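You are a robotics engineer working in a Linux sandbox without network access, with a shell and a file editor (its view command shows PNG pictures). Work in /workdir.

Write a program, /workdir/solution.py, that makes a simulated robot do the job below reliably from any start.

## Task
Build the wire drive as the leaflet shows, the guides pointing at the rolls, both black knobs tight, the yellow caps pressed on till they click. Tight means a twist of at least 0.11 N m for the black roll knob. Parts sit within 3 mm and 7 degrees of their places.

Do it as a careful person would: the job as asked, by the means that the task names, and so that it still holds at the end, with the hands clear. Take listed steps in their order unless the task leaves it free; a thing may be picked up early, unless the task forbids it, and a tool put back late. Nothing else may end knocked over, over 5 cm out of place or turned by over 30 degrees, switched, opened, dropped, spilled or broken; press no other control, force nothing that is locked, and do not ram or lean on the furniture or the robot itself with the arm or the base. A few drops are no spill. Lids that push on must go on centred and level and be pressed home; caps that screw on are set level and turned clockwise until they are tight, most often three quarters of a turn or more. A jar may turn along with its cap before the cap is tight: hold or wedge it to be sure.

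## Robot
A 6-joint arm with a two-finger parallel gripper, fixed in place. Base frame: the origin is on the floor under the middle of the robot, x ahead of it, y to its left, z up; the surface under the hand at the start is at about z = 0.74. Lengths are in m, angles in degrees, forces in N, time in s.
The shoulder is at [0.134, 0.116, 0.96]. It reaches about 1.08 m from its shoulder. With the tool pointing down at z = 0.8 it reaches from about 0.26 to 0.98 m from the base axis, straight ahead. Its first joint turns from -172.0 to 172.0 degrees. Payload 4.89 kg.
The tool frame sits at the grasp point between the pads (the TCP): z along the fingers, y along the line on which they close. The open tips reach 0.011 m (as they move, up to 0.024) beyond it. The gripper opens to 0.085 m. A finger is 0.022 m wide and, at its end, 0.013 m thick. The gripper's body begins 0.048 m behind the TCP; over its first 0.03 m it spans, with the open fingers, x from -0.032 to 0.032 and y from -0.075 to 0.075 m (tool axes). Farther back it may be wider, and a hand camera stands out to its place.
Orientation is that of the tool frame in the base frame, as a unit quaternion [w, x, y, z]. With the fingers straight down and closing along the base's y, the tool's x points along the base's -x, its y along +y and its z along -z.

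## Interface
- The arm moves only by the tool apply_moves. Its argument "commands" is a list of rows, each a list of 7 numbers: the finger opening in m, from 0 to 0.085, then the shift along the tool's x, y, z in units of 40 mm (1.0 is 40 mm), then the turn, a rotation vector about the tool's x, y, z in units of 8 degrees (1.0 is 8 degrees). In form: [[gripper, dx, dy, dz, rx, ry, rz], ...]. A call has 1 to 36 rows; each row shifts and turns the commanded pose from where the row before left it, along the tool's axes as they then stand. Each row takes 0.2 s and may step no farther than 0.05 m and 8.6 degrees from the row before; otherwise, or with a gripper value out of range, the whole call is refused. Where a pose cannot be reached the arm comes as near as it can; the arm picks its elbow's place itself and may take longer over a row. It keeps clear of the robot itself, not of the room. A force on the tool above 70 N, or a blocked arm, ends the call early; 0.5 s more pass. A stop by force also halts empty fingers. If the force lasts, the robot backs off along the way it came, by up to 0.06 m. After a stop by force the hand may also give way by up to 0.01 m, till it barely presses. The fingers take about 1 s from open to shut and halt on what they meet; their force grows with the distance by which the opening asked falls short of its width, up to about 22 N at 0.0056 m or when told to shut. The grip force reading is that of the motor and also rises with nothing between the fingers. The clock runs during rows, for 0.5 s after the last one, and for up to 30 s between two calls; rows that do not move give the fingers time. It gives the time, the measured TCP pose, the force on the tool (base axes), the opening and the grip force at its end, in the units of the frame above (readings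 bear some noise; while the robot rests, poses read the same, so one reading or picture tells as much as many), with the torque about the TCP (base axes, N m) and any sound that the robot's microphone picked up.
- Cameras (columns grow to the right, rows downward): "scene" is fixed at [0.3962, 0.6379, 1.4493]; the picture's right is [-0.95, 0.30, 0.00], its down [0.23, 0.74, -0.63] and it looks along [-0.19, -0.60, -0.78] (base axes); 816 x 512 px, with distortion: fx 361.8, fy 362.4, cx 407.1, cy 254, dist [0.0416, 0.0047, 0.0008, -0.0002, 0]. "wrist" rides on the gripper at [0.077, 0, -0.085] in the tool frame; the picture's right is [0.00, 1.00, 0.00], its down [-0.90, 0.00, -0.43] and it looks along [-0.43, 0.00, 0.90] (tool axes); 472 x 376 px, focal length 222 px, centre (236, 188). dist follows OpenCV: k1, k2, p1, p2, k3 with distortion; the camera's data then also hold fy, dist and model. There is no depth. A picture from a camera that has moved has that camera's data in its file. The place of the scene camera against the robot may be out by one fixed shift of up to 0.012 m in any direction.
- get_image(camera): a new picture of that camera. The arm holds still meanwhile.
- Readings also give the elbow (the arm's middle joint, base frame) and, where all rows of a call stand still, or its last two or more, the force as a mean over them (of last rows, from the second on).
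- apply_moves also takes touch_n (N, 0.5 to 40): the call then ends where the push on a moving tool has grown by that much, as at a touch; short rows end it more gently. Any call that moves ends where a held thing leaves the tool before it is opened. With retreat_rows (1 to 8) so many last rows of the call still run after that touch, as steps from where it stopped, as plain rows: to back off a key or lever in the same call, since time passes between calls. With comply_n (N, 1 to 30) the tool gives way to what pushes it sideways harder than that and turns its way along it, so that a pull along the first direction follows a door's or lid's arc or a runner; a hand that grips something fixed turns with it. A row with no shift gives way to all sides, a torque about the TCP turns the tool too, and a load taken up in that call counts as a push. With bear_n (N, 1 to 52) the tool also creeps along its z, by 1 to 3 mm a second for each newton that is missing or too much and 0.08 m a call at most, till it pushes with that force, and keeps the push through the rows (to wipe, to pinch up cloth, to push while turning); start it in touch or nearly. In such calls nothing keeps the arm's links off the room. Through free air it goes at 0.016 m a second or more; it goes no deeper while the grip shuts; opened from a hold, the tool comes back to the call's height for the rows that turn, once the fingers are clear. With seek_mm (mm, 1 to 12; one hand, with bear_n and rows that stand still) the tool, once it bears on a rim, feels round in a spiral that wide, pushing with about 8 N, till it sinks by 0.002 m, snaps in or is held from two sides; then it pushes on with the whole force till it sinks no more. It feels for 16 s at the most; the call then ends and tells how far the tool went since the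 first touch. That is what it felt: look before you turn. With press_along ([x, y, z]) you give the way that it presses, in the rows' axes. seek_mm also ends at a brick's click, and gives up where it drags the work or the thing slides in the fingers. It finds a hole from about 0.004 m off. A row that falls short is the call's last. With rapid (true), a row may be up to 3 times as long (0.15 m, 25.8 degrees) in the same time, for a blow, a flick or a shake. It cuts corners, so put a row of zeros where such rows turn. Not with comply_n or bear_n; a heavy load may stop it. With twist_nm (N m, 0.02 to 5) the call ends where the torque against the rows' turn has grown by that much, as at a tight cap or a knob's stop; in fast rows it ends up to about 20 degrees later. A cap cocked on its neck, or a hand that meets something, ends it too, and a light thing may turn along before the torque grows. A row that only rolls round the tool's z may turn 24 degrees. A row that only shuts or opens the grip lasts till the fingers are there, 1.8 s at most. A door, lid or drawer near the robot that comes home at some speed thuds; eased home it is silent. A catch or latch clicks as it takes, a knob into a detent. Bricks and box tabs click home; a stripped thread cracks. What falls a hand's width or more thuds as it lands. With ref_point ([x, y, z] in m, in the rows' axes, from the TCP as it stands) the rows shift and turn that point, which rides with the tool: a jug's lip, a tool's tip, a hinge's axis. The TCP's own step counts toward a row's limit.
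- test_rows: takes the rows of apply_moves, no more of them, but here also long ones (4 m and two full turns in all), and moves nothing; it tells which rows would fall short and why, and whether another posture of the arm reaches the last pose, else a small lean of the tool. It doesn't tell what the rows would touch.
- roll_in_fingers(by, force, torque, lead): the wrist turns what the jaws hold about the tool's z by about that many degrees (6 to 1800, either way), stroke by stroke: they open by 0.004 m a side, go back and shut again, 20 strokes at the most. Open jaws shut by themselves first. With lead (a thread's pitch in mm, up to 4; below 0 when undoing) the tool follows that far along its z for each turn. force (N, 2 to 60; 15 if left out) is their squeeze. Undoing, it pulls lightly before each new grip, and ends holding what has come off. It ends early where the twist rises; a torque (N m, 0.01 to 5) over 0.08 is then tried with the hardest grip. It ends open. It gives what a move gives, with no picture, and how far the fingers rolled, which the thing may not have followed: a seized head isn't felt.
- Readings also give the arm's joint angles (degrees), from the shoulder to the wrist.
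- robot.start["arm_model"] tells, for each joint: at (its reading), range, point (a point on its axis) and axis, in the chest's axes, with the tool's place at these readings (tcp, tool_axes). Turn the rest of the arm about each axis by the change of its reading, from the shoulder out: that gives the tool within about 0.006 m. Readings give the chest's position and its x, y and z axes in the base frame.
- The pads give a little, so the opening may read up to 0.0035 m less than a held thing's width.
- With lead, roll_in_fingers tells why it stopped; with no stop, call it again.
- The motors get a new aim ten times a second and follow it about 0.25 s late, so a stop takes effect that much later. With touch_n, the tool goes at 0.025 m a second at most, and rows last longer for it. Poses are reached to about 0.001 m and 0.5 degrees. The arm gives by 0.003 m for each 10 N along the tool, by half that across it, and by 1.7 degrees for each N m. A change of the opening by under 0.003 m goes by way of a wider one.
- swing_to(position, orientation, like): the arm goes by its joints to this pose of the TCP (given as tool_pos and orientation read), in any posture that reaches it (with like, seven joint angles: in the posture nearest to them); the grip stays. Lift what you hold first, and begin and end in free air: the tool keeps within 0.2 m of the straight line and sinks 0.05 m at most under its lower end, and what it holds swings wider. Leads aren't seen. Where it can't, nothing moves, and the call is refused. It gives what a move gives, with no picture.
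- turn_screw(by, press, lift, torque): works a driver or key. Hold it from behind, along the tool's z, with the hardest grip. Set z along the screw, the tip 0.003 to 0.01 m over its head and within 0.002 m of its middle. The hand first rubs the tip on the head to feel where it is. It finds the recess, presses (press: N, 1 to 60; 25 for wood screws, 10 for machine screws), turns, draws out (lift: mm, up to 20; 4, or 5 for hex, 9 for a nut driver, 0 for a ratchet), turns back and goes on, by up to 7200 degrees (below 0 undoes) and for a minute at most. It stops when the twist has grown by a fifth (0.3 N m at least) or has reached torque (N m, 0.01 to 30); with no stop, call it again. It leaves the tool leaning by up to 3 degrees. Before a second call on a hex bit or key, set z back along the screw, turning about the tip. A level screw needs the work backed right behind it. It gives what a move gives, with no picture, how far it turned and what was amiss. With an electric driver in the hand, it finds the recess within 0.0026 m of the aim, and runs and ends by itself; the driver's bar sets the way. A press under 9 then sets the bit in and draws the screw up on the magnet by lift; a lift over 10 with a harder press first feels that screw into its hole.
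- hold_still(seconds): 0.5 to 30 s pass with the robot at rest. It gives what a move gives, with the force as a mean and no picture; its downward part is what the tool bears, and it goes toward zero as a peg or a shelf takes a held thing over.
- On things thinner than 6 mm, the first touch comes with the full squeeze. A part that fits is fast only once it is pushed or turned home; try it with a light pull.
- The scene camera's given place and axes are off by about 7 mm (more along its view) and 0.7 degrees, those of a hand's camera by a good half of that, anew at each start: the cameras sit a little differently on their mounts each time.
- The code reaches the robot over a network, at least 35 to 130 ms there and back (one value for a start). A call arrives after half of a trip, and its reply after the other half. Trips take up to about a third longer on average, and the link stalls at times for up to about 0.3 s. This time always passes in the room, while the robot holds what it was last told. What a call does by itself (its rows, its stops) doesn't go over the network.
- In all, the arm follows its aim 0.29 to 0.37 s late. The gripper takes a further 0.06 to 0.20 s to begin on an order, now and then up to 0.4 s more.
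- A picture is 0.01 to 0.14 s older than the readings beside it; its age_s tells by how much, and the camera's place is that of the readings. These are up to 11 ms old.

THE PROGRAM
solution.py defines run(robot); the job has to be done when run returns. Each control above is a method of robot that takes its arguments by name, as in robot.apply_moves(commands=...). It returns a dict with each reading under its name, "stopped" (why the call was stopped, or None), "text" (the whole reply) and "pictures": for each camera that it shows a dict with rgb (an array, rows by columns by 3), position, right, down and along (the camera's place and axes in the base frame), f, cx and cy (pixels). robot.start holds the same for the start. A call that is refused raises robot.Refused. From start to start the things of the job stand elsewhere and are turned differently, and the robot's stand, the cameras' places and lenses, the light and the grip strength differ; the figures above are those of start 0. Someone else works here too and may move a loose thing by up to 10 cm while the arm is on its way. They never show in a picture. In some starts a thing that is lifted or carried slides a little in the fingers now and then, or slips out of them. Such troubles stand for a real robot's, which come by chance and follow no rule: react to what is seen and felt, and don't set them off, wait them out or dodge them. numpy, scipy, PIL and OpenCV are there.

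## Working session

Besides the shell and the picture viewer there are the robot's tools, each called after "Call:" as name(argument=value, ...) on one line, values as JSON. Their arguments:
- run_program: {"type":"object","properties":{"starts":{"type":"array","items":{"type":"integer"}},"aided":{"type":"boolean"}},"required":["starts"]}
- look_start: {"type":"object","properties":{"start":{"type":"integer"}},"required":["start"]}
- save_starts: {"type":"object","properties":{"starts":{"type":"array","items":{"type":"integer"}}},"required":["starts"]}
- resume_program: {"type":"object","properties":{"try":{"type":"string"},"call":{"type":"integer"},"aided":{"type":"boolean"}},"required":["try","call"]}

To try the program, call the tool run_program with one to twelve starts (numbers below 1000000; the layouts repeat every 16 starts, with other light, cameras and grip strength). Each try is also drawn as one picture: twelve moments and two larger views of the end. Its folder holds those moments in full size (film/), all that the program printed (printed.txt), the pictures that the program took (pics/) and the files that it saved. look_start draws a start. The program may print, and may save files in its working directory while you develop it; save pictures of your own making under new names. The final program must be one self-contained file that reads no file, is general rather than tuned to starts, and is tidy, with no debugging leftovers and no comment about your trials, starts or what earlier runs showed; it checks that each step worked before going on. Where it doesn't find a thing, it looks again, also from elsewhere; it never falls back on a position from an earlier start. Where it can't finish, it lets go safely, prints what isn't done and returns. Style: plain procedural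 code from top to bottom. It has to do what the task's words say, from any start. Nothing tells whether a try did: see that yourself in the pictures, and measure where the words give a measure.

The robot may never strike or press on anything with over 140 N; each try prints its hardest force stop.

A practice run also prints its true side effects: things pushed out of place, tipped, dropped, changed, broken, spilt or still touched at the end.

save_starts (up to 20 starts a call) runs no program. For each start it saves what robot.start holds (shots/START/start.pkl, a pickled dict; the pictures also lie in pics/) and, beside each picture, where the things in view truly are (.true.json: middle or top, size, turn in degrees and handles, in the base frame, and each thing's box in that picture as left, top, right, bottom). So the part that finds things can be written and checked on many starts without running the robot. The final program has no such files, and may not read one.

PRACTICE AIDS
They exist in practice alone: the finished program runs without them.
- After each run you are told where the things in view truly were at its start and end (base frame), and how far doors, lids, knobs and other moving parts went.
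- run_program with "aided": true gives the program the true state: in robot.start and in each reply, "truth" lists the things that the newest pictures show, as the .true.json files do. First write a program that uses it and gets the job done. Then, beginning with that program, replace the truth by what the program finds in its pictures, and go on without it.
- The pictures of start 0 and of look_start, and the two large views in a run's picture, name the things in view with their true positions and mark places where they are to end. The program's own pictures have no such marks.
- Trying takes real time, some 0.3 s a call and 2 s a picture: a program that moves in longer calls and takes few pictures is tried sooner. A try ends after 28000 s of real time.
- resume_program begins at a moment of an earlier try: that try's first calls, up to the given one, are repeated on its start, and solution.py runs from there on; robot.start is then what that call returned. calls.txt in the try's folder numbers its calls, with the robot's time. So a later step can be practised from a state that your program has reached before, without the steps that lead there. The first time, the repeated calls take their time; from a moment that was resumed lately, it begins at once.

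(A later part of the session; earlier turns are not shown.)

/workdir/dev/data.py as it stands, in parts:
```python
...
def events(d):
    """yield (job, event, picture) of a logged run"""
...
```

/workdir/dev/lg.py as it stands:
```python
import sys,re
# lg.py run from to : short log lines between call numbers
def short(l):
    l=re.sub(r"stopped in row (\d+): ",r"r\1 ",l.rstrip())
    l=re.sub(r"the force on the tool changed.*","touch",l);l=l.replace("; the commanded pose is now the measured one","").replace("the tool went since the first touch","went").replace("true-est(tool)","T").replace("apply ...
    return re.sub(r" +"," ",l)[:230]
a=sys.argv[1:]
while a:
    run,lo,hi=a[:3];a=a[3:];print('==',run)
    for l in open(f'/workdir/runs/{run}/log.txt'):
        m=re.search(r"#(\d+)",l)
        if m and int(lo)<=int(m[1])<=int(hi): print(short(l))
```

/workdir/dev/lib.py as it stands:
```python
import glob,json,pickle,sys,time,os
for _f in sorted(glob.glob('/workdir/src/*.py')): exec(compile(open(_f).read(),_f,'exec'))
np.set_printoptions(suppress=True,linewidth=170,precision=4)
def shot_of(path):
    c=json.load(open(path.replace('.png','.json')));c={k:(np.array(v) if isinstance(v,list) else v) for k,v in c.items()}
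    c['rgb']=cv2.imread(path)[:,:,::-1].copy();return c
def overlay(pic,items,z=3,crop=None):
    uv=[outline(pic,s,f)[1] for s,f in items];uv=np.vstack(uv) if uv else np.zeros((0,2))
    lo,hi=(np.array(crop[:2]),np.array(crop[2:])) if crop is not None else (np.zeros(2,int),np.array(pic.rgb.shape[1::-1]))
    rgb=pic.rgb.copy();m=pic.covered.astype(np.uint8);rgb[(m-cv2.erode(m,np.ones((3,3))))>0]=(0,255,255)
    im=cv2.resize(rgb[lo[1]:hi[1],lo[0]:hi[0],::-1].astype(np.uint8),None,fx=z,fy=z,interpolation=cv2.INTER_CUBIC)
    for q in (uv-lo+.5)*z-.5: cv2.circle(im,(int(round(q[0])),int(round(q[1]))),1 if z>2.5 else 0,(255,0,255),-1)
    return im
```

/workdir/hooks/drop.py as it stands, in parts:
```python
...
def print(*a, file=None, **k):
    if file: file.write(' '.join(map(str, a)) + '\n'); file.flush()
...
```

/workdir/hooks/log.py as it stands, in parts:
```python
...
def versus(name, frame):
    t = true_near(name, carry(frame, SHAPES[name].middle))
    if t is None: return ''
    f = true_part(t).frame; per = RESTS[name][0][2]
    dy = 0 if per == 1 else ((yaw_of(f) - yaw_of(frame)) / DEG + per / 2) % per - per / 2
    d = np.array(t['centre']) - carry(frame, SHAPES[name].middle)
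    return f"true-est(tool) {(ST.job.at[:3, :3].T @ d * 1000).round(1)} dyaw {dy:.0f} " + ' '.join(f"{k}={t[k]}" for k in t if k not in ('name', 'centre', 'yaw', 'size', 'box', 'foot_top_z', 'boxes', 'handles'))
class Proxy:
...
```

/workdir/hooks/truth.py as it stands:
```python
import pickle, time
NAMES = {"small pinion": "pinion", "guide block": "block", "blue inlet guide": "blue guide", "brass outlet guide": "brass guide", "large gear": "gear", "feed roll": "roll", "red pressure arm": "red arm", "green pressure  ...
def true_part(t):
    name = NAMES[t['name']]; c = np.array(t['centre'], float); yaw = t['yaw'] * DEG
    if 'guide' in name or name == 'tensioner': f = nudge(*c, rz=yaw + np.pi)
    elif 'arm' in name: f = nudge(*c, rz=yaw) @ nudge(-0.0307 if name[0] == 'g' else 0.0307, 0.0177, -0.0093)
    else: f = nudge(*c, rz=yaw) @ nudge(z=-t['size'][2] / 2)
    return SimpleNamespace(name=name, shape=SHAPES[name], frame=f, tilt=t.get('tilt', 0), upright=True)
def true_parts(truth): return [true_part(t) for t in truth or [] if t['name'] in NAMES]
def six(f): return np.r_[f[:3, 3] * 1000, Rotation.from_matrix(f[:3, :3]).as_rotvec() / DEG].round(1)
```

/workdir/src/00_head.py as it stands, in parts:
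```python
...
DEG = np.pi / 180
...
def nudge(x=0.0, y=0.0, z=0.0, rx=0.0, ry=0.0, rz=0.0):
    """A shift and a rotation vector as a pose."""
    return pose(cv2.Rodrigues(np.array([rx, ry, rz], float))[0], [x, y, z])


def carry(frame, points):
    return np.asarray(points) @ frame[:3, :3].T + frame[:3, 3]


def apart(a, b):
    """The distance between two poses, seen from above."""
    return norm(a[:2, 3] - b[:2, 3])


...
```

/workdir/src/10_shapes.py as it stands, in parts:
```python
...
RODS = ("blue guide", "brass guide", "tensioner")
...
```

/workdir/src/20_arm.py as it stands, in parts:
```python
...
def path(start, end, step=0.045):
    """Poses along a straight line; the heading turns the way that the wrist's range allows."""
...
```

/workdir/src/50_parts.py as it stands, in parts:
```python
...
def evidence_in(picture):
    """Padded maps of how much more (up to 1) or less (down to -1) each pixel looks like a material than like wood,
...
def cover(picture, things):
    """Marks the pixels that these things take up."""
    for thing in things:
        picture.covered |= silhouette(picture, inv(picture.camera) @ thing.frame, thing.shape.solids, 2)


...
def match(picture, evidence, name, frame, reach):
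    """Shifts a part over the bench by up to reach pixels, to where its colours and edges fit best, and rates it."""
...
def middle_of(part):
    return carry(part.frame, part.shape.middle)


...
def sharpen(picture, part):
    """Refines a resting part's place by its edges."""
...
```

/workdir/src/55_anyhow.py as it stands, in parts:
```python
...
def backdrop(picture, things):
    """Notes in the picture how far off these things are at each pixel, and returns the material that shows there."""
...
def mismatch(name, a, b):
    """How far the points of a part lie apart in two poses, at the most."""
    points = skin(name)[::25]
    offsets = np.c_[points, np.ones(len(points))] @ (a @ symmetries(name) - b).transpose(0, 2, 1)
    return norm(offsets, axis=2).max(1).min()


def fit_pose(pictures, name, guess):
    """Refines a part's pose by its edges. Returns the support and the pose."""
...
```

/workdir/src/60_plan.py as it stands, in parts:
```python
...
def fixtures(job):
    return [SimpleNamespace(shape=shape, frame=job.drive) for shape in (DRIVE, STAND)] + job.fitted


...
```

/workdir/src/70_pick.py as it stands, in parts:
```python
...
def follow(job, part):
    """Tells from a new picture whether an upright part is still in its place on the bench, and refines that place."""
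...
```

```bash
cd /workdir && cat dev/data.py; cat runs/020_start91/calls.txt | sed -n 30,52p | cut -c1-200; grep -n "put_down\|put down" runs/020_*/log.txt | cut -c1-150 | grep -v "  put down" ; grep -h -B1 "  put down" runs/020_*/log.txt | grep touch_n | awk '{print $(NF-25), $0}' | cut -c1-150 | head -30
```

```text
exec(open('/workdir/dev/lib.py').read());exec(open('/workdir/hooks/truth.py').read())
cv2.setNumThreads(1)
EXTRA={7:[("orange tensioner",[.533,.657,.747],44),("red pressure arm",[.414,.715,.749],108),("blue inlet guide",[.516,.81,.747],-85),("brass outlet guide",[.651,.527,.747],112),("yellow pivot cap",[.717,.504,.747],0)],12:[("orange tensioner",[.848,.028,.747],-95)]}
def layout_truth(k):
    th={}
    for f in glob.glob(f'/workdir/shots/{k%16}/pics/*.true.json'):
        for t in json.load(open(f))['things']: th[tuple(t['centre'])]=t
    for n,c,y in EXTRA.get(k%16,[]): th.setdefault(tuple(c),dict(name=n,centre=c,yaw=y,size=[0,0,.014]))
    return true_parts(th.values())
def run_job(d):
    k=int(d.split('start')[-1]);drive,mount=pickle.load(open(d+'/cal.pkl','rb'))
    return SimpleNamespace(k=k,drive=drive,mount=mount,views=[1],wood=np.float32([5.05,.14,-.21]),bench=drive[2,3]-.072,truth=layout_truth(k),fitted=[],loose=[],lost=set(),failed=[],misses=[],held=None)
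def run_pics(d,job,opening=.085):
    for f in sorted(glob.glob(d+'/pics/*wrist.png'))[1:]:
        p=wrist_picture(job,shot_of(f),opening);p.file=f;yield p
SURVEYS=sorted(glob.glob('/workdir/runs/009_*')+glob.glob('/workdir/runs/013_*'))
def events(d):
    """yield (job, event, picture) of a logged run"""
    D=pickle.load(open(d+'/ev.pkl','rb'));fs=sorted(glob.glob(d+'/pics/*wrist.png'),key=lambda f:int(f.split('/')[-1].split('_')[0]))[1:]
    j0=SimpleNamespace(mount=np.eye(4),views=[],wood=None);cal=[f for e,f in zip(D['ev'],fs) if 'measure_drive' in e['tags']][-7:]
    cal=[wrist_picture(j0,shot_of(f),.085) for f in cal];wood=wood_tones(D['drive'],cal[0])
    for e,f in zip(D['ev'],fs):
        job=SimpleNamespace(k=int(d.split('start')[-1]),drive=D['drive'],mount=D['mount'],views=cal[1:],wood=wood,bench=D['drive'][2,3]-.072,loose=[],lost=set(),failed=[],misses=[],held=None,at=e['at'],
            fitted=[SimpleNamespace(name=n,shape=SHAPES[n],frame=fr) for n,fr in e['fitted']])
        e['pic']=lambda job=job,f=f,e=e:wrist_picture(job,shot_of(f),e['opening']);e['file']=f
        yield job,e
def event(d,n): return next((j,e) for j,e in events(d) if e['n']>=n)
30 91.4 s get_image
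31 100.3 s apply_moves
32 100.4 s get_image
33 102.0 s apply_moves
34 104.4 s apply_moves
35 106.1 s apply_moves
36 106.2 s get_image
37 107.4 s apply_moves
38 111.4 s apply_moves
39 112.6 s apply_moves
40 113.9 s apply_moves
41 116.9 s apply_moves
42 118.1 s apply_moves
43 119.5 s apply_moves
44 122.6 s apply_moves
45 123.8 s apply_moves
46 125.1 s apply_moves
47 128.5 s apply_moves
48 129.7 s apply_moves
49 131.1 s apply_moves
50 133.8 s apply_moves
51 136.3 s apply_moves
52 139.8 s apply_moves
runs/020_start91/log.txt:14: 112.6 #39 !! put_down something lies where the block was to be put down 
runs/020_start91/log.txt:16: 118.1 #42 !! put_down something lies where the block was to be put down 
runs/020_start91/log.txt:18: 123.8 #45 !! put_down something lies where the block was to be put down 
runs/020_start91/log.txt:20: 129.7 #48 !! put_down something lies where the block was to be put down 
runs/020_start91/log.txt:22: 133.8 #50 !! put_down the arm was stopped on its way: stopped in row 11: the held thing left the tool; the commanded pose
runs/020_start92/log.txt:189:1384.9 #500 !! put_down the arm was stopped on its way: stopped in row 36: the held thing left the tool; the commanded po
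runs/020_start93/log.txt:154:1117.2 #411 !! put_down something lies where the red arm was to be put down 
runs/020_start93/log.txt:170:1256.8 #455 !! put_down the arm was stopped on its way: stopped in row 3: the held thing left the tool; the commanded pos
runs/020_start95/log.txt:316:2320.6 #860 !! put_down the arm was stopped on its way: stopped in row 11: the held thing left the tool; the commanded po
runs/020_start96/log.txt:62: 433.8 #158 !! put_down the arm was stopped on its way: stopped in row 8: the held thing left the tool; the commanded pose
runs/020_start96/log.txt:292:2162.2 #792 !! put_down the arm was stopped on its way: stopped in row 21: the held thing left the tool; the commanded po
on  250.6 #98       apply_moves {'touch_n': 3} uv [-282.  146.  -49.] op 0.0274 F [0.4, 0.7, 0.9] stopped in row 7: the force on the tool changed by a
on  364.8 #148       apply_moves {'touch_n': 3} uv [-260.  150.  -38.] op 0.017 F [-0.8, 0.3, -0.3] stopped in row 7: the force on the tool changed by
on  413.0 #169       apply_moves {'touch_n': 3} uv [379.   1. -36.] op 0.0171 F [0.4, -0.3, -1.9] stopped in row 6: the force on the tool changed by a
on  470.4 #190       apply_moves {'touch_n': 3} uv [-261.  153.  -37.] op 0.0173 F [0.3, 0.0, -1.2] stopped in row 6: the force on the tool changed by
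on  511.4 #210       apply_moves {'touch_n': 3} uv [-261.  151.  -36.] op 0.0173 F [0.4, -0.7, -2.0] stopped in row 6: the force on the tool changed b
on  650.5 #280       apply_moves {'touch_n': 3} uv [-257.  156.  -45.] op 0.0142 F [0.9, 0.4, 1.4] stopped in row 7: the force on the tool changed by 
on 1158.2 #428       apply_moves {'touch_n': 3} uv [-447.   95.  -46.] op 0.0157 F [0.7, 0.5, 0.3] stopped in row 7: the force on the tool changed by 
on 1213.9 #448       apply_moves {'touch_n': 3} uv [-437.   75.  -45.] op 0.0294 F [0.3, -0.4, -0.6] stopped in row 7: the force on the tool changed b
on 1269.8 #468       apply_moves {'touch_n': 3} uv [-460.   32.  -45.] op 0.0156 F [0.1, 0.4, -0.8] stopped in row 7: the force on the tool changed by
on 1327.1 #488       apply_moves {'touch_n': 3} uv [-448.   95.  -45.] op 0.0155 F [0.3, 1.1, 0.5] stopped in row 7: the force on the tool changed by 
on 1382.6 #508       apply_moves {'touch_n': 3} uv [-437.   74.  -46.] op 0.0296 F [0.5, 0.1, -0.1] stopped in row 7: the force on the tool changed by
on 1439.3 #528       apply_moves {'touch_n': 3} uv [-460.   31.  -46.] op 0.0156 F [0.2, 0.2, 0.9] stopped in row 7: the force on the tool changed by 
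on 1495.4 #548       apply_moves {'touch_n': 3} uv [-446.   96.  -45.] op 0.0155 F [0.3, 1.7, 0.8] stopped in row 7: the force on the tool changed by 
on 1552.3 #568       apply_moves {'touch_n': 3} uv [-437.   75.  -45.] op 0.0297 F [0.9, 0.3, 1.2] stopped in row 7: the force on the tool changed by 
on 1608.9 #588       apply_moves {'touch_n': 3} uv [-460.   30.  -45.] op 0.0156 F [0.9, 0.1, 1.0] stopped in row 7: the force on the tool changed by 
on 1665.4 #608       apply_moves {'touch_n': 3} uv [-448.   96.  -45.] op 0.0156 F [0.1, -0.1, -0.5] stopped in row 7: the force on the tool changed b
on 1722.4 #628       apply_moves {'touch_n': 3} uv [-437.   75.  -46.] op 0.029 F [-0.6, 0.4, 1.0] stopped in row 7: the force on the tool changed by 
on 1778.0 #648       apply_moves {'touch_n': 3} uv [-460.   31.  -46.] op 0.0156 F [0.8, 1.1, -0.2] stopped in row 7: the force on the tool changed by
on 1835.0 #668       apply_moves {'touch_n': 3} uv [-448.   97.  -46.] op 0.0153 F [-0.4, 0.0, 0.9] stopped in row 7: the force on the tool changed by
on 1889.6 #688       apply_moves {'touch_n': 3} uv [-437.   74.  -46.] op 0.0293 F [0.3, 0.0, 0.5] stopped in row 7: the force on the tool changed by 
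on 1943.9 #708       apply_moves {'touch_n': 3} uv [-460.   31.  -46.] op 0.0155 F [-0.6, 0.2, -1.1] stopped in row 7: the force on the tool changed b
on 2002.0 #728       apply_moves {'touch_n': 3} uv [-448.   96.  -45.] op 0.0157 F [-0.4, 0.6, 0.9] stopped in row 7: the force on the tool changed by
on 2057.6 #748       apply_moves {'touch_n': 3} uv [-437.   75.  -47.] op 0.0294 F [0.0, 0.0, 0.5] stopped in row 7: the force on the tool changed by 
on 2113.8 #768       apply_moves {'touch_n': 3} uv [-460.   31.  -43.] op 0.0157 F [-0.9, 0.5, -1.1] stopped in row 6: the force on the tool changed b
on 2170.3 #788       apply_moves {'touch_n': 3} uv [-447.   96.  -45.] op 0.0151 F [0.2, 0.5, -0.6] stopped in row 7: the force on the tool changed by
on 2223.0 #808       apply_moves {'touch_n': 3} uv [-437.   74.  -46.] op 0.0289 F [0.1, -0.1, 0.2] stopped in row 7: the force on the tool changed by
on 2280.8 #829       apply_moves {'touch_n': 3} uv [-460.   32.  -45.] op 0.0157 F [0.7, 0.2, -1.0] stopped in row 7: the force on the tool changed by
on 2340.6 #849       apply_moves {'touch_n': 3} uv [-448.   96.  -46.] op 0.0153 F [-0.2, 0.5, -0.2] stopped in row 7: the force on the tool changed b
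on 2399.0 #870       apply_moves {'touch_n': 3} uv [-436.   75.  -46.] op 0.0292 F [0.0, 0.4, 1.3] stopped in row 7: the force on the tool changed by 
on 2457.6 #890       apply_moves {'touch_n': 3} uv [-460.   32.  -45.] op 0.0155 F [-0.4, -0.2, 0.2] stopped in row 7: the force on the tool changed b
```

```bash
cd /workdir && python3 dev/lg.py 020_start98 267 292 020_start98 384 396 020_start98 425 436 020_start92 298 309 020_start95 358 369 | cut -c1-215
```

```text
== 020_start98
 566.6 #267 SEAT blue guide True s0.49 mm0.9 [-0.3 0. 0.3 0.5] T [ 0.9 -0.7 -0.4] dyaw 0 tilt=0
 566.6 #267 DONE blue guide cpu 135
 571.5 #269 inspect brass guide [157. 217.] f0.58 s0.61 c0.00 v1.00 q9.3 -> brass guide [156. 217.] f0.67 s0.57 c0.00 v1.00 q10.9 T [-1.1 -0.5 0.1] dyaw 0 tilt=0
 571.5 #269 grip final lean0 t0 w14 o28 m10
 578.3 #271 follow False T [ 54.3 -54.8 -0.7] dyaw -1 tilt=128
 578.3 #271 !! grasp the brass guide is no longer where it was seen
 583.4 #273 inspect brass guide [156. 217.] f0.67 s0.57 c0.00 v1.00 q3.3 -> None
 586.8 #275 inspect brass guide [211. 269.] f0.68 s0.56 c0.00 v1.00 q10.1 -> brass guide [211. 269.] f0.64 s0.59 c0.00 v1.00 q11.2 T [-1.6 -0. -0.9] dyaw -1 tilt=128
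 586.8 #275 grip final lean0 t0 w14 o28 m10
 593.7 #277 follow True T [ 0.6 -1.8 -0.9] dyaw -1 tilt=128
 601.9 #283 hold slid 0.8 turned 0.3 s0.34 op14.6 T [ 1.5 0.4 -0.3] dyaw 0 tilt=126
 610.1 #286 hold slid 1.1 turned 0.4 s0.39 op14.6 T [ 0.4 0.9 -1. ] dyaw -0 tilt=126
 614.2 #290 {'touch_n': 4} uv [115. 20. 36.] op 0.0146 F [1.3, -0.1, 0.1] r11 touch
 620.3 #291 laid [-0.1 3.4] [-0.3 -0. 2.7 -0.1 0.7 -0.1]
 620.3 #291 !! lower_into the brass guide did not go into its seat
== 020_start98
 955.8 #385 hold slid 0.7 turned 0.5 s0.46 op15.6 T [-0.8 0.3 0.8] dyaw -0 tilt=0
 961.0 #390 {'touch_n': 4} uv [63. 57. 54.] op 0.0156 F [0.1, 4.9, -0.9] r4 touch
 962.5 #391 {'touch_n': 5} uv [62. 57. 48.] op 0.0156 F [-0.4, 0.2, -1.7] r5 touch
 964.1 #392 {'touch_n': 5} uv [62. 58. 48.] op 0.0156 F [0.3, 0.4, -0.3] r3 touch
 965.1 #393 {'touch_n': 5} uv [62. 58. 48.] op 0.0156 F [1.8, 1.2, -0.5] r3 touch
 966.2 #394 {'touch_n': 5} uv [62. 58. 47.] op 0.0156 F [-0.2, 0.5, 0.1] r3 touch
 967.4 #395 {'touch_n': 5} uv [62. 58. 47.] op 0.0156 F [-1.0, 0.6, -0.4] r3 touch
 968.6 #395 !! lower_into the green arm did not go into its seat
== 020_start98
1029.7 #427 hold slid 0.4 turned 0.3 s0.39 op14.2 T [ 1.8 -0.6 0.8] dyaw 0 tilt=1
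1035.4 #430 hold slid 0.2 turned 0.3 s0.42 op14.2 T [-0.1 -0.9 0.8] dyaw 0 tilt=0
1039.6 #434 {'touch_n': 4} uv [-70. 127. 35.] op 0.0142 F [0.8, 0.6, -1.0] r8 touch
1045.0 #435 laid [0. 3.5] [ 0.2 0.2 2.5 -0.2 0.7 0.2]
1045.0 #435 !! lower_into the tensioner did not go into its seat
== 020_start92
 692.3 #300 hold slid 0.4 turned 0.4 s0.35 op14.4 T [1.5 0.5 0.1] dyaw 0 tilt=30
 697.5 #303 hold slid 0.4 turned 0.1 s0.41 op14.4 T [ 1.9 -0.9 -0.1] dyaw 0 tilt=30
 701.8 #307 {'touch_n': 4} uv [-114. 20. 37.] op 0.0144 F [-0.1, 1.3, -0.5] r9 touch
 707.5 #308 laid [-0.4 3.8] [-0.1 -0.2 2.9 0. 0.5 -0.3]
 707.5 #308 !! lower_into the blue guide did not go into its seat
== 020_start95
 869.8 #360 hold slid 0.6 turned 0.2 s0.42 op14.5 T [1.4 0.9 0.1] dyaw 0 tilt=0
 876.4 #363 hold slid 0.3 turned 0.2 s0.53 op14.5 T [ 0.4 -0.9 0. ] dyaw 0 tilt=0
 879.4 #366 {'touch_n': 5} uv [119. 18. 33.] op 0.0145 F [0.1, -0.9, -1.1] r2 touch
 880.8 #367 {'touch_n': 4} uv [116. 18. 34.] op 0.0145 F [0.4, -0.5, -1.0] r9 touch
 886.5 #368 laid [-0.8 5.4] [-0.5 0.8 2.8 -0.1 0.1 0. ]
 886.5 #368 !! lower_into the brass guide did not go into its seat
```

```bash
cd /workdir && for s in runs/020_*; do grep -A3 "  laid" $s/log.txt | grep -E "laid|SEAT|!!" | sed -E 's/ +/ /g; s/true-est\(tool\)/T/' | cut -d' ' -f3- | cut -c1-100 | paste - - ; done | cut -c1-190
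```

```text
#298 laid [-0.2 3.8] [-0.2 0.2 1. -0.1 0.1 0.2]	#301 SEAT blue guide True s0.47 mm0.9 [-0.4 0.3 0.3 1. ] T [-1.1 -0.9 -0.3] dyaw 0 tilt=0
#318 laid [-0.7 3.3] [-0.5 0.1 1.4 0.1 1. -0. ]	#321 SEAT brass guide False s0.50 mm3.8 [ 0.5 -0.5 1.9 1.1] T [ 0.8 0.9 -0.3] dyaw 0 tilt=0
#321 !! fit_part the brass guide does not seem to be in its seat 	
#308 laid [-0.4 3.8] [-0.1 -0.2 2.9 0. 0.5 -0.3]	#308 !! lower_into the blue guide did not go into its seat 
#339 laid [-0.4 4.1] [-0.2 -0.8 1.3 -0.1 0.2 0.1]	#342 SEAT blue guide True s0.46 mm1.0 [-0.4 -0.2 0.3 -0.5] T [ 1.1 -0.7 -0.5] dyaw 0 tilt=30
#360 laid [-0.8 3.8] [-0.4 -0.4 0.1 -0. 0.5 -0.1]	#363 SEAT brass guide True s0.52 mm0.5 [ 0. -0.1 0. 0.2] T [-1.1 0.8 -0.5] dyaw 0 tilt=0
#266 laid [-0.4 4. ] [ 0. -0.2 1. -0. 0.4 0.2]	#269 SEAT blue guide True s0.52 mm1.1 [-0.1 0.2 0.2 -0.6] T [ 0.1 -0.8 -0.5] dyaw -0 tilt=0
#290 laid [0.1 2.7] [ 0.4 -0.2 1. -0.4 0.6 0.2]	#293 SEAT brass guide True s0.60 mm0.3 [-0.2 -0.1 -0.1 0.2] T [ 0.3 1.1 -0.5] dyaw -0 tilt=0
laid [-0.1 4.5] [ 0. -0.2 1.1 0.2 -1.1 -0.1]	SEAT tensioner False s0.57 mm4.4 [ 1.2 -0.2 1.5 -0.4] T [-0.4 1. -0. ] dyaw -0 tilt=0
!! fit_part the tensioner does not seem to be in its seat 	laid [0.2 4.1] [ 0.6 -0.1 1.5 0.1 -0.8 -0.1]
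SEAT tensioner False s0.56 mm4.4 [ 1.3 -0.1 1.4 0.3] T [-0. 1. -0.] dyaw -0 tilt=0	!! fit_part the tensioner does not seem to be in its seat 
#351 laid [-0.6 3.4] [-0.4 -0.8 1.6 -0.2 -0.6 -0.5]	#354 SEAT blue guide True s0.35 mm1.4 [-0.6 -0.7 0.2 -0.7] T [ 0.2 0.9 -0.7] dyaw -1 tilt=0
#374 laid [-0.8 3.8] [-0.6 -0.5 0.5 -0.1 0.1 0. ]	#377 SEAT brass guide True s0.40 mm1.9 [-0. -0.9 0.2 -2.1] T [-0.2 -0.6 -0.7] dyaw 0 tilt=0
laid [0.2 4.3] [ 0.5 -0.2 0.7 -0. -0.2 0.2]	SEAT tensioner True s0.43 mm2.5 [ 0.8 -1. -0.5 -0.2] T [ 2.5 0.4 -0.2] dyaw 0 tilt=120
laid [-1. 4.2] [-0.2 0. 1.8 -0.2 -0.6 -0. ]	SEAT tensioner True s0.43 mm1.9 [-0. -0.1 -0.1 -0.1] T [ 1.5 0.4 -0.2] dyaw 0 tilt=0
#347 laid [-0.6 4.7] [-0.7 0.2 1.4 -0.2 0.5 0.3]	#350 SEAT blue guide True s0.52 mm1.0 [-0.3 0.3 0.4 1.3] T [-0.4 0.9 -0.6] dyaw 0 tilt=30
#368 laid [-0.8 5.4] [-0.5 0.8 2.8 -0.1 0.1 0. ]	#368 !! lower_into the brass guide did not go into its seat 
#391 laid [-0.6 4. ] [-0.1 0.6 0.4 0.1 -0. 0.1]	#394 SEAT brass guide True s0.49 mm0.9 [-0.1 -0. 0.2 -1.4] T [ 0.8 -2.1 -0.6] dyaw 0 tilt=0
#320 laid [-0.6 4. ] [-0.3 -0.6 -0. -0.1 -0.4 -0. ]	#323 SEAT blue guide True s0.35 mm1.1 [-0.2 -0.1 0.3 -1.4] T [-0.6 1.1 -0.6] dyaw 0 tilt=0
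#365 laid [0.3 3.6] [ 0.3 -0.6 1.4 -0.1 0.8 -0.2]	#368 SEAT brass guide True s0.41 mm1.9 [-0.3 -1.1 0.2 -1.6] T [ 0.6 -0.7 -0.6] dyaw -1 tilt=180
laid [0.1 4. ] [ 0.6 -0.2 1.3 -0.1 -0.2 0. ]	SEAT tensioner False s0.43 mm4.2 [ 1.5 -0.1 1.4 -0.6] T [ 1.7 1.2 -0.1] dyaw -1 tilt=0
!! fit_part the tensioner does not seem to be in its seat 	laid [-0.7 3.9] [-0.3 -0.3 0.4 -0. 0.3 0.1]
SEAT tensioner False s0.46 mm4.5 [ 0.8 -0.3 1.6 -0.9] T [ 1.6 1.2 -0.1] dyaw 0 tilt=120	!! fit_part the tensioner does not seem to be in its seat 
#194 laid [-0.5 3.2] [-0.1 0.5 1.2 0.2 -0.1 -0.1]	#197 SEAT blue guide True s0.56 mm0.8 [-0.1 -0.2 0.2 0.6] T [-1. -0.8 -0.4] dyaw -0 tilt=60
#259 laid [-0.1 3.4] [ 0.1 -0.4 1.1 -0.1 0.8 -0.1]	#262 SEAT brass guide True s0.62 mm2.7 [ 0.4 0.3 1.9 -0.5] T [ 1.4 0. -0.4] dyaw -0 tilt=0
laid [-0.5 3.5] [ 0.3 0.9 1.2 -0.2 -1. -0.1]	SEAT tensioner False s0.67 mm4.4 [1. 0.6 1.7 1. ] T [0.2 0.1 0.1] dyaw -0 tilt=0
!! fit_part the tensioner does not seem to be in its seat 	laid [0. 4.3] [ 0.6 -0.3 1.4 -0.4 -0.8 -0.1]
SEAT tensioner True s0.65 mm1.9 [ 0.5 -0.8 -0.3 -0.4] T [0.3 1.5 0.1] dyaw -0 tilt=0	
#264 laid [-0.2 3.2] [ 0.1 -0.1 1.4 -0.3 -0.2 -0.4]	#267 SEAT blue guide True s0.49 mm0.9 [-0.3 0. 0.3 0.5] T [ 0.9 -0.7 -0.4] dyaw 0 tilt=0
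#291 laid [-0.1 3.4] [-0.3 -0. 2.7 -0.1 0.7 -0.1]	#291 !! lower_into the brass guide did not go into its seat 
#313 laid [-0.6 3.9] [ 0. -1.2 1.3 -0.3 0.2 -0.1]	#316 SEAT brass guide True s0.59 mm2.2 [-0.1 -1.5 -0.2 1.3] T [-0.4 2.2 -0.4] dyaw 0 tilt=120
laid [0. 3.5] [ 0.2 0.2 2.5 -0.2 0.7 0.2]	!! lower_into the tensioner did not go into its seat 
laid [-0.5 3.4] [-0. 0.1 1.4 0.2 0.8 -0.1]	SEAT tensioner True s0.56 mm2.3 [ 0.6 0.3 -0.6 0.1] T [-0.4 -0.7 0.1] dyaw 0 tilt=0
laid [-0.9 4.6] [-0.5 -0.1 1.9 -0.2 0.2 0.2]	SEAT tensioner True s0.57 mm1.9 [-0.2 0. -0.3 -0.5] T [-1. -0.7 0.1] dyaw 0 tilt=180
```

```bash
cd /workdir && cat dev/lib.py dev/t16.py dev/t17.py | head -80; ls -d runs/01[789]* | tr '\n' ' '
```

```text
import glob,json,pickle,sys,time,os
for _f in sorted(glob.glob('/workdir/src/*.py')): exec(compile(open(_f).read(),_f,'exec'))
np.set_printoptions(suppress=True,linewidth=170,precision=4)
def shot_of(path):
    c=json.load(open(path.replace('.png','.json')));c={k:(np.array(v) if isinstance(v,list) else v) for k,v in c.items()}
    c['rgb']=cv2.imread(path)[:,:,::-1].copy();return c
def overlay(pic,items,z=3,crop=None):
    uv=[outline(pic,s,f)[1] for s,f in items];uv=np.vstack(uv) if uv else np.zeros((0,2))
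    lo,hi=(np.array(crop[:2]),np.array(crop[2:])) if crop is not None else (np.zeros(2,int),np.array(pic.rgb.shape[1::-1]))
    rgb=pic.rgb.copy();m=pic.covered.astype(np.uint8);rgb[(m-cv2.erode(m,np.ones((3,3))))>0]=(0,255,255)
    im=cv2.resize(rgb[lo[1]:hi[1],lo[0]:hi[0],::-1].astype(np.uint8),None,fx=z,fy=z,interpolation=cv2.INTER_CUBIC)
    for q in (uv-lo+.5)*z-.5: cv2.circle(im,(int(round(q[0])),int(round(q[1]))),1 if z>2.5 else 0,(255,0,255),-1)
    return im
exec(open('/workdir/dev/data.py').read())
for d in sys.argv[1:]:
    J=None
    for job,e in events(d):
        if 'survey' in e['tags'] and e['n']<29:
            J=J or job;take_note(J,e['pic']())
    print(d,J.wood,sorted(p.name for p in J.loose))
exec(open('/workdir/dev/data.py').read())
job,e=event('/workdir/runs/017_start55',30);job.aim=job.at
pics=[SimpleNamespace(**{**vars(p),'camera':p.given@job.mount,'wood':job.wood}) for p in job.views]
for n in ('block','red arm'):
    t=time.time();r=stray_in(job,pics,n);print(n,r,job.dbg.score,job.dbg.support,time.time()-t)
for name in SHAPES:
  if name in RESTS and name!='dog hole':
    for rest in RESTS[name][1:]:
        p=SimpleNamespace(name=name,shape=SHAPES[name],frame=lying(name,rest,1.,carry(job.drive,[.25,.05,-.072])),upright=False);t=time.time()
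        try:
            g=choose_grip(job,p);p.hold=inv(g.tool)@p.frame;p.width=g.width;_,lean,hang=standing(p,p.hold,g.width);t2=free_place(job,p)
            print(name,rest[:2],f"t{tilt_of(g.tool)/DEG:.0f}>{tilt_of(t2)/DEG:.0f} w{g.width*1000:.0f} m{g.merit*1000:.0f} lean{lean/DEG:.0f} hang{hang*1000:.1f}",(carry(inv(p.hold),[0,0,tip_depth(g.width)])*1000).round(),f"{time.time()-t:.0f}s")
        except RuntimeError as x: print(name,rest,x)
runs/017_start49 runs/017_start50 runs/017_start51 runs/017_start52 runs/017_start54 runs/017_start55 runs/017_start56 runs/017_start58 runs/017_start60 runs/017_start61 runs/017_start62 runs/017_start63 runs/018_start64 runs/018_start65 runs/018_start67 runs/018_start68 runs/018_start72 runs/018_start76 runs/018_start77 runs/018_start78 runs/019_start80 runs/019_start81 runs/019_start82 runs/019_start83 runs/019_start85 runs/019_start86 runs/019_start87 runs/019_start88 runs/019_start89 runs/019_start90 
```

```bash
cd /workdir && cat > dev/t21.py <<'E'
exec(open('/workdir/dev/data.py').read())
for d in sys.argv[1:]:
    if not os.path.exists(d+'/ev.pkl'): continue
    for job,e in events(d):
        if 'seat' in e and e['seat'][0] in RODS and 'check_all' not in e['tags'] and 'view_drive' not in e['tags']:
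            name,seat=e['seat'];pic=e['pic']();backdrop(pic,fixtures(job))
            c=[t for t in e['truth'] or [] if NAMES.get(t['name'])==name]
            t=min(c,key=lambda t:norm(np.array(t['centre'])-seat[:3,3])) if c else None
            dz=(t['centre'][2]-seat[2,3])*1000 if t else np.nan
            out=[]
            for pitch in (0,8,16,24):
                s,f=fit_pose([pic],name,seat@nudge(x=-0.013,ry=-pitch*DEG)@nudge(x=0.013));out.append((s,mismatch(name,f,seat)*1000))
            best=max(out)
            if dz>1.5 or best[1]>2.6 or out[0][1]>2.6: print(d[-11:],e['n'],name,f"dz{dz:.1f}",' '.join(f"{s:.2f}/{m:.1f}" for s,m in out))
E
OMP_NUM_THREADS=1 python3 dev/t21.py runs/017_* runs/018_* runs/020_*
```

```text
017_start49 376 tensioner dz3.2 0.35/1.3 0.33/6.9 0.53/13.5 0.56/15.2
017_start49 397 tensioner dz0.2 0.58/2.0 0.59/4.0 0.45/10.5 0.41/16.4
017_start51 365 tensioner dz0.3 0.39/2.5 0.41/4.6 0.33/10.2 0.32/16.4
017_start52 187 blue guide dz0.2 0.46/1.2 0.47/3.5 0.33/9.9 0.29/15.9
017_start52 225 brass guide dz0.2 0.54/1.2 0.54/4.0 0.44/10.0 0.41/16.2
017_start52 394 tensioner dz3.7 0.40/0.6 0.53/7.2 0.53/9.3 0.44/13.6
017_start55 186 brass guide dz0.7 0.58/1.2 0.59/2.8 0.45/9.5 0.39/16.6
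017_start55 332 tensioner dz0.2 0.61/1.8 0.64/4.0 0.42/11.1 0.47/16.1
017_start55 354 tensioner dz0.2 0.60/1.9 0.62/3.9 0.45/11.7 0.45/15.8
017_start56 233 brass guide dz0.3 0.57/1.5 0.60/3.6 0.49/9.8 0.39/16.8
017_start56 376 tensioner dz-0.2 0.66/1.8 0.67/4.1 0.54/9.3 0.47/16.0
017_start60 340 tensioner dz0.1 0.43/1.8 0.44/4.2 0.33/10.1 0.33/17.0
017_start60 362 tensioner dz0.1 0.47/1.9 0.50/4.5 0.37/10.5 0.38/16.6
017_start61 176 blue guide dz0.6 0.46/1.2 0.49/3.2 0.36/9.1 0.30/16.4
017_start61 350 tensioner dz3.1 0.38/1.3 0.32/5.4 0.51/13.4 0.54/15.2
017_start62 346 tensioner dz0.1 0.55/1.8 0.58/4.1 0.42/10.5 0.39/15.9
017_start62 383 tensioner dz3.1 0.36/1.4 0.34/4.7 0.53/13.7 0.53/15.6
018_start64 90 blue guide dz0.2 0.56/1.0 0.57/3.3 0.47/8.9 0.40/14.8
018_start64 234 tensioner dz-0.3 0.60/1.9 0.64/3.7 0.47/11.5 0.47/16.3
018_start65 195 tensioner dz-0.1 0.65/2.0 0.67/4.3 0.51/9.7 0.49/15.8
018_start67 240 tensioner dz-0.0 0.53/1.8 0.54/4.4 0.42/9.8 0.43/15.7
018_start67 307 tensioner dz-0.0 0.51/2.1 0.53/3.8 0.40/10.0 0.39/16.1
018_start72 210 tensioner dz-0.1 0.62/2.0 0.63/4.1 0.44/10.4 0.46/16.0
018_start72 231 tensioner dz5.9 0.41/1.1 0.43/6.2 0.57/12.4 0.60/14.3
018_start76 95 blue guide dz0.7 0.53/0.8 0.55/3.0 0.40/8.9 0.36/16.0
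018_start76 118 brass guide dz3.7 0.33/1.4 0.39/6.1 0.42/11.5 0.61/18.5
018_start77 396 tensioner dz0.1 0.55/1.9 0.56/4.6 0.43/9.1 0.41/17.4
018_start78 259 brass guide dz0.9 0.59/0.8 0.60/3.9 0.49/10.1 0.44/16.6
018_start78 415 tensioner dz0.4 0.56/2.1 0.56/4.3 0.41/10.7 0.43/16.8
018_start78 535 tensioner dz0.4 0.54/1.8 0.56/4.7 0.48/9.9 0.44/16.5
020_start91 321 brass guide dz0.3 0.48/1.3 0.50/3.8 0.40/10.3 0.38/17.1
020_start93 568 tensioner dz0.0 0.56/2.2 0.57/4.4 0.46/10.6 0.41/16.5
020_start93 601 tensioner dz0.0 0.54/2.4 0.56/4.4 0.43/11.0 0.41/16.3
020_start96 581 tensioner dz0.1 0.42/2.4 0.43/4.2 0.33/11.0 0.33/16.1
020_start96 716 tensioner dz0.1 0.45/2.2 0.46/4.5 0.35/10.7 0.34/16.6
020_start97 262 brass guide dz0.4 0.61/0.8 0.62/2.7 0.46/8.8 0.40/16.8
020_start97 775 tensioner dz-0.1 0.67/1.7 0.67/4.4 0.52/9.2 0.50/15.8
```

```bash
cd /workdir && grep -h "follow False" runs/01[5-9]*/log.txt runs/020*/log.txt | cut -c1-120; grep -c "follow False" runs/020*/log.txt; grep -B3 -A3 "follow False" runs/020_start94/log.txt | cut -c1-170 | head -30
```

```text
 698.0 #270   follow False true-est(tool) [-50.5 -20.8  -0.1] dyaw 0 tilt=0
 355.8 #181   follow False true-est(tool) [ 14.5 -58.5  -1.2] dyaw -120 tilt=84
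1025.1 #351   follow False true-est(tool) [  5.2 -17.7  18.8] dyaw -1 tilt=0
 219.3 #108   follow False true-est(tool) [ 7.9 62.6 -0.3] dyaw 0 tilt=0
 370.4 #185   follow False true-est(tool) [-37.5 -49.5  -1.3] dyaw 1 tilt=170
 124.3 #51   follow False true-est(tool) [ 4.2 82.8  0.6] dyaw 0 tilt=0
 854.5 #309   follow False true-est(tool) [ 41.5 -33.4  -0.2] dyaw -9 tilt=0
 149.6 #67   follow False true-est(tool) [-32.2 -81.1   0.6] dyaw 0 tilt=0
 256.7 #127   follow False true-est(tool) [-71.3  52.5  -0.9] dyaw 0 tilt=0
 170.5 #79   follow False true-est(tool) [-42.4  59.5  -0.8] dyaw -2 tilt=84
 276.7 #103   follow False true-est(tool) [ 29.9 -39.5  25.6] dyaw 0 tilt=0
 344.3 #119   follow False true-est(tool) [ -0.6 -31.5  39.8] dyaw 0 tilt=0
 406.5 #134   follow False true-est(tool) [ 19.9 -36.9  30.1] dyaw 0 tilt=0
 475.4 #150   follow False true-est(tool) [-31.1 -33.   18.2] dyaw 0 tilt=0
 546.1 #167   follow False true-est(tool) [-14.5 -30.   38.2] dyaw 0 tilt=0
 616.4 #183   follow False true-est(tool) [-27.7 -35.7  19.8] dyaw 0 tilt=0
 680.6 #199   follow False true-est(tool) [ 15.8 -35.   24.4] dyaw 0 tilt=0
 791.6 #233   follow False true-est(tool) [  1.7 -28.3  37.7] dyaw 0 tilt=0
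 853.0 #248   follow False true-est(tool) [ 35.4 -15.3  23.4] dyaw 0 tilt=0
 913.4 #263   follow False true-est(tool) [ 25.5 -40.1  25.2] dyaw 0 tilt=0
 978.3 #279   follow False true-est(tool) [-12.9 -35.8  36.7] dyaw 0 tilt=0
1045.3 #295   follow False true-est(tool) [ -0.7 -18.   35.4] dyaw 0 tilt=0
1107.3 #310   follow False true-est(tool) [ 11.3 -26.2  30.7] dyaw 0 tilt=0
1176.2 #326   follow False true-est(tool) [-30.9 -38.3  19.4] dyaw 0 tilt=0
1306.0 #382   follow False true-est(tool) [ 96.3 -19.4   8.7] dyaw 56 tilt=150
1342.2 #397   follow False true-est(tool) [ 74.3 -38.2  50.2] dyaw 70 tilt=150
1382.6 #412   follow False true-est(tool) [104.8 -22.1  13.8] dyaw -121 tilt=150
1420.2 #427   follow False true-est(tool) [ 65.3 -31.5  47.9] dyaw 61 tilt=150
1457.7 #442   follow False true-est(tool) [ 67.  -29.8  47.4] dyaw -117 tilt=150
1495.3 #457   follow False true-est(tool) [ 64.4 -33.2  45.2] dyaw 67 tilt=150
1533.5 #472   follow False true-est(tool) [ 76.9 -36.2  52.4] dyaw 68 tilt=150
1542.6 #477   follow False true-est(tool) [66.6 63.2 -1.1] dyaw 0 tilt=1
1866.7 #549   follow False true-est(tool) [ 21.4 427.   45.7] dyaw 128 tilt=0
 231.9 #82   follow False true-est(tool) [0.3 1.7 0.2] dyaw 0 tilt=0
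 259.8 #87   follow False true-est(tool) [0.2 1.8 0.3] dyaw 0 tilt=0
 287.3 #92   follow False true-est(tool) [-0.5  3.6  0.8] dyaw 0 tilt=0
 319.1 #97   follow False true-est(tool) [-0.6  3.5  0.9] dyaw 0 tilt=0
 632.2 #219   follow False true-est(tool) [-1.7 -1.4 -6.3] dyaw 0 tilt=19
 682.7 #234   follow False true-est(tool) [-1.9 -1.4 -6.3] dyaw 0 tilt=19
 728.4 #247   follow False true-est(tool) [-1.9 -1.8 -6.4] dyaw 0 tilt=19
 819.1 #272   follow False true-est(tool) [-0.4 -0.3 -6.3] dyaw 0 tilt=19
1620.0 #537   follow False true-est(tool) [  8.7 -14.4  29.7] dyaw -11 tilt=65
1663.1 #552   follow False true-est(tool) [  3.2 -12.8  49.8] dyaw 9 tilt=65
1721.2 #568   follow False true-est(tool) [31.  -7.6 28.8] dyaw -77 tilt=65
1783.2 #583   follow False true-est(tool) [-20.8  46.5  38.9] dyaw -152 tilt=65
1847.1 #598   follow False true-est(tool) [-55.9  23.2 -15.4] dyaw 100 tilt=65
 349.9 #127   follow False true-est(tool) [ 0.6 -0.3  0.2] dyaw 0 tilt=0
 434.6 #166   follow False true-est(tool) [-0.3  0.6  0.2] dyaw 0 tilt=0
 469.5 #178   follow False true-est(tool) [16.4 60.3 -0.1] dyaw 0 tilt=0
 535.3 #200   follow False true-est(tool) [-0.1  1.   0.2] dyaw 0 tilt=0
 717.2 #266   follow False true-est(tool) [-69.3  25.3  -0. ] dyaw 0 tilt=0
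 578.3 #271   follow False true-est(tool) [ 54.3 -54.8  -0.7] dyaw -1 tilt=128
runs/020_start91/log.txt:0
runs/020_start92/log.txt:0
runs/020_start93/log.txt:0
runs/020_start94/log.txt:4
runs/020_start95/log.txt:0
runs/020_start96/log.txt:1
runs/020_start97/log.txt:0
runs/020_start98/log.txt:1
 337.5 #123 DONE block cpu 113
 342.0 #125 inspect pinion [-105.  -70.] f0.58 s0.48 c0.00 v1.00 q8.6 -> pinion [-105.  -69.] f0.53 s0.34 c0.01 v1.00 q5.8 true-est(tool) [ 0.6 -0.2  0.2] dyaw 0 tilt=0
 342.0 #125   grip FETCH lean0 t0 w28 o42 m11
 349.9 #127   follow False true-est(tool) [ 0.6 -0.3  0.2] dyaw 0 tilt=0
 349.9 #127 !! grasp the pinion is no longer where it was seen 
 352.8 #129 inspect pinion [-105.  -69.] f0.53 s0.34 c0.01 v1.00 q1.7 -> pinion [-105.  -69.] f0.53 s0.38 c0.00 v1.00 q2.0 true-est(tool) [ 0.7 -0.2  0.2] dyaw 0 tilt=0
 352.8 #129   grip FETCH lean0 t0 w28 o42 m11
--
 424.2 #164   EXAM pinion True True [-375.    1.  -62.] s0.41 sc0.84 lean0 true-est(tool) [-0.2  0.6  0.2] dyaw 0 tilt=0
 424.2 #164 inspect pinion [-375.    2.] f0.68 s0.45 c0.00 v1.00 q7.8 -> pinion [-375.    1.] f0.60 s0.41 c0.00 v1.00 q7.7 true-est(tool) [-0.2  0.6  0.2] dyaw 0 tilt=0
 424.2 #164   grip final lean0 t0 w16 o30 m17
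 434.6 #166   follow False true-est(tool) [-0.3  0.6  0.2] dyaw 0 tilt=0
 434.6 #166 !! grasp the pinion is no longer where it was seen 
 459.8 #176   EXAM pinion True True [-375.    1.  -62.] s0.40 sc0.80 lean0 true-est(tool) [-0.3  0.3  0.3] dyaw 0 tilt=0
 459.8 #176 inspect pinion [-375.    1.] f0.60 s0.41 c0.00 v1.00 q2.3 -> pinion [-375.    1.] f0.60 s0.40 c0.00 v1.00 q2.3 true-est(tool) [-0.3  0.3  0.3] dyaw 0 tilt=0
 459.8 #176   grip final lean0 t0 w16 o30 m17
 469.5 #178   follow False true-est(tool) [16.4 60.3 -0.1] dyaw 0 tilt=0
 469.5 #178 !! grasp the pinion is no longer where it was seen 
 494.6 #188   EXAM pinion False None [-316.  -13.  -51.] s0.20 sc-0.44 lean23 
 494.6 #188 inspect pinion [-375.    1.] f0.60 s0.40 c0.00 v1.00 q0.7 -> None 
 526.0 #198   EXAM pinion True True [-311.  -11.  -62.] s0.42 sc0.90 lean0 true-est(tool) [-0.1  1.   0.2] dyaw 0 tilt=0
 526.0 #198 inspect pinion [-310.  -12.] f0.56 s0.45 c0.06 v1.00 q8.7 -> pinion [-311.  -11.] f0.60 s0.42 c0.00 v1.00 q7.9 true-est(tool) [-0.1  1.   0.2] dyaw 0 tilt=0
 526.0 #198   grip final lean0 t0 w16 o30 m17
 535.3 #200   follow False true-est(tool) [-0.1  1.   0.2] dyaw 0 tilt=0
 535.3 #200 !! grasp the pinion is no longer where it was seen 
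 535.3 #200 !! do_step the pinion could not be fitted 
 535.3 #200 GAVE UP pinion the pinion could not be fitted
```

```bash
cd /workdir && cat > dev/t22.py <<'E'
exec(open('/workdir/dev/data.py').read())
# follow() values for parts that are there (true pose) and for the same part displaced (not there)
import collections
good=collections.defaultdict(list);bad=collections.defaultdict(list)
for d in sys.argv[1:]:
    if not os.path.exists(d+'/ev.pkl'): continue
    for job,e in events(d):
        if 'follow' in e['tags']:
            tips=carry(e['at'],[0,0,.06]);T=[p for p in true_parts(e['truth']) if (p.tilt<3 or p.name in RODS) and middle_of(p)[2]<job.bench+.02]
            if not T: continue
            p=min(T,key=lambda p:norm(middle_of(p)-tips))
            if norm(middle_of(p)-tips)>.035: continue
            pic=e['pic']();cover(pic,fixtures(job));ev=evidence_in(pic)
            now=match(pic,ev,p.name,p.frame,8)
            if now.seen>=.5: sharpen(pic,now);good[p.name].append((now.fill,now.support,d[-7:],e['n']))
            for k in range(4):
                f=nudge(*.07*np.array([np.cos(k*1.57+e['n']),np.sin(k*1.57+e['n'])]))@p.frame
                if min(apart(f,q.frame) for q in true_parts(e['truth']))<.06 or apart(f,job.drive)<.2: continue
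                now=match(pic,ev,p.name,f,8)
                if now.seen>=.5: sharpen(pic,now);bad[p.name].append((now.fill,now.support));break
for n in good:
    g=np.array([x[:2] for x in good[n]]);b=np.array(bad[n])
    print(n,len(g),'fill',np.sort(g[:,0])[:3].round(2),'supp',np.sort(g[:,1])[:4].round(2),'| gone',len(b),np.sort(b[:,0])[-3:].round(2),np.sort(b[:,1])[-3:].round(2))
E
OMP_NUM_THREADS=1 python3 dev/t22.py runs/017_* runs/018_* runs/019_* runs/020_*
```

```text
block 44 fill [0.58 0.58 0.61] supp [0.43 0.44 0.54 0.54] | gone 37 [-0.42 -0.21 -0.1 ] [0.05 0.2  0.28]
pinion 39 fill [0.5  0.5  0.51] supp [0.21 0.23 0.23 0.25] | gone 27 [-0.44 -0.42 -0.41] [0.03 0.04 0.05]
gear 69 fill [0.63 0.64 0.65] supp [0.37 0.44 0.44 0.44] | gone 57 [-0.52 -0.49 -0.49] [0.05 0.05 0.07]
roll 43 fill [0.47 0.48 0.5 ] supp [0.42 0.45 0.5  0.53] | gone 41 [-0.12 -0.1  -0.09] [0.06 0.06 0.08]
blue guide 37 fill [0.83 0.83 0.83] supp [0.41 0.41 0.41 0.42] | gone 34 [-0.33 -0.21 -0.21] [0.11 0.16 0.19]
brass guide 56 fill [0.57 0.6  0.62] supp [0.37 0.38 0.38 0.4 ] | gone 53 [-0.46 -0.37 -0.35] [0.11 0.13 0.14]
knob 41 fill [0.78 0.8  0.8 ] supp [0.43 0.46 0.47 0.47] | gone 38 [-0.58 -0.57 -0.55] [0.05 0.1  0.14]
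red arm 35 fill [0.72 0.72 0.73] supp [0.42 0.45 0.47 0.47] | gone 28 [-0.32 -0.28 -0.27] [0.07 0.08 0.08]
green arm 33 fill [0.73 0.74 0.75] supp [0.44 0.45 0.45 0.49] | gone 33 [-0.19 -0.12 -0.05] [0.08 0.09 0.13]
tensioner 94 fill [0.24 0.29 0.29] supp [0.2  0.27 0.28 0.28] | gone 86 [-0.19 -0.19  0.4 ] [0.04 0.05 0.24]
cap 40 fill [0.69 0.69 0.7 ] supp [0.45 0.45 0.5  0.51] | gone 40 [-0.49 -0.49 -0.43] [0.02 0.03 0.15]
```

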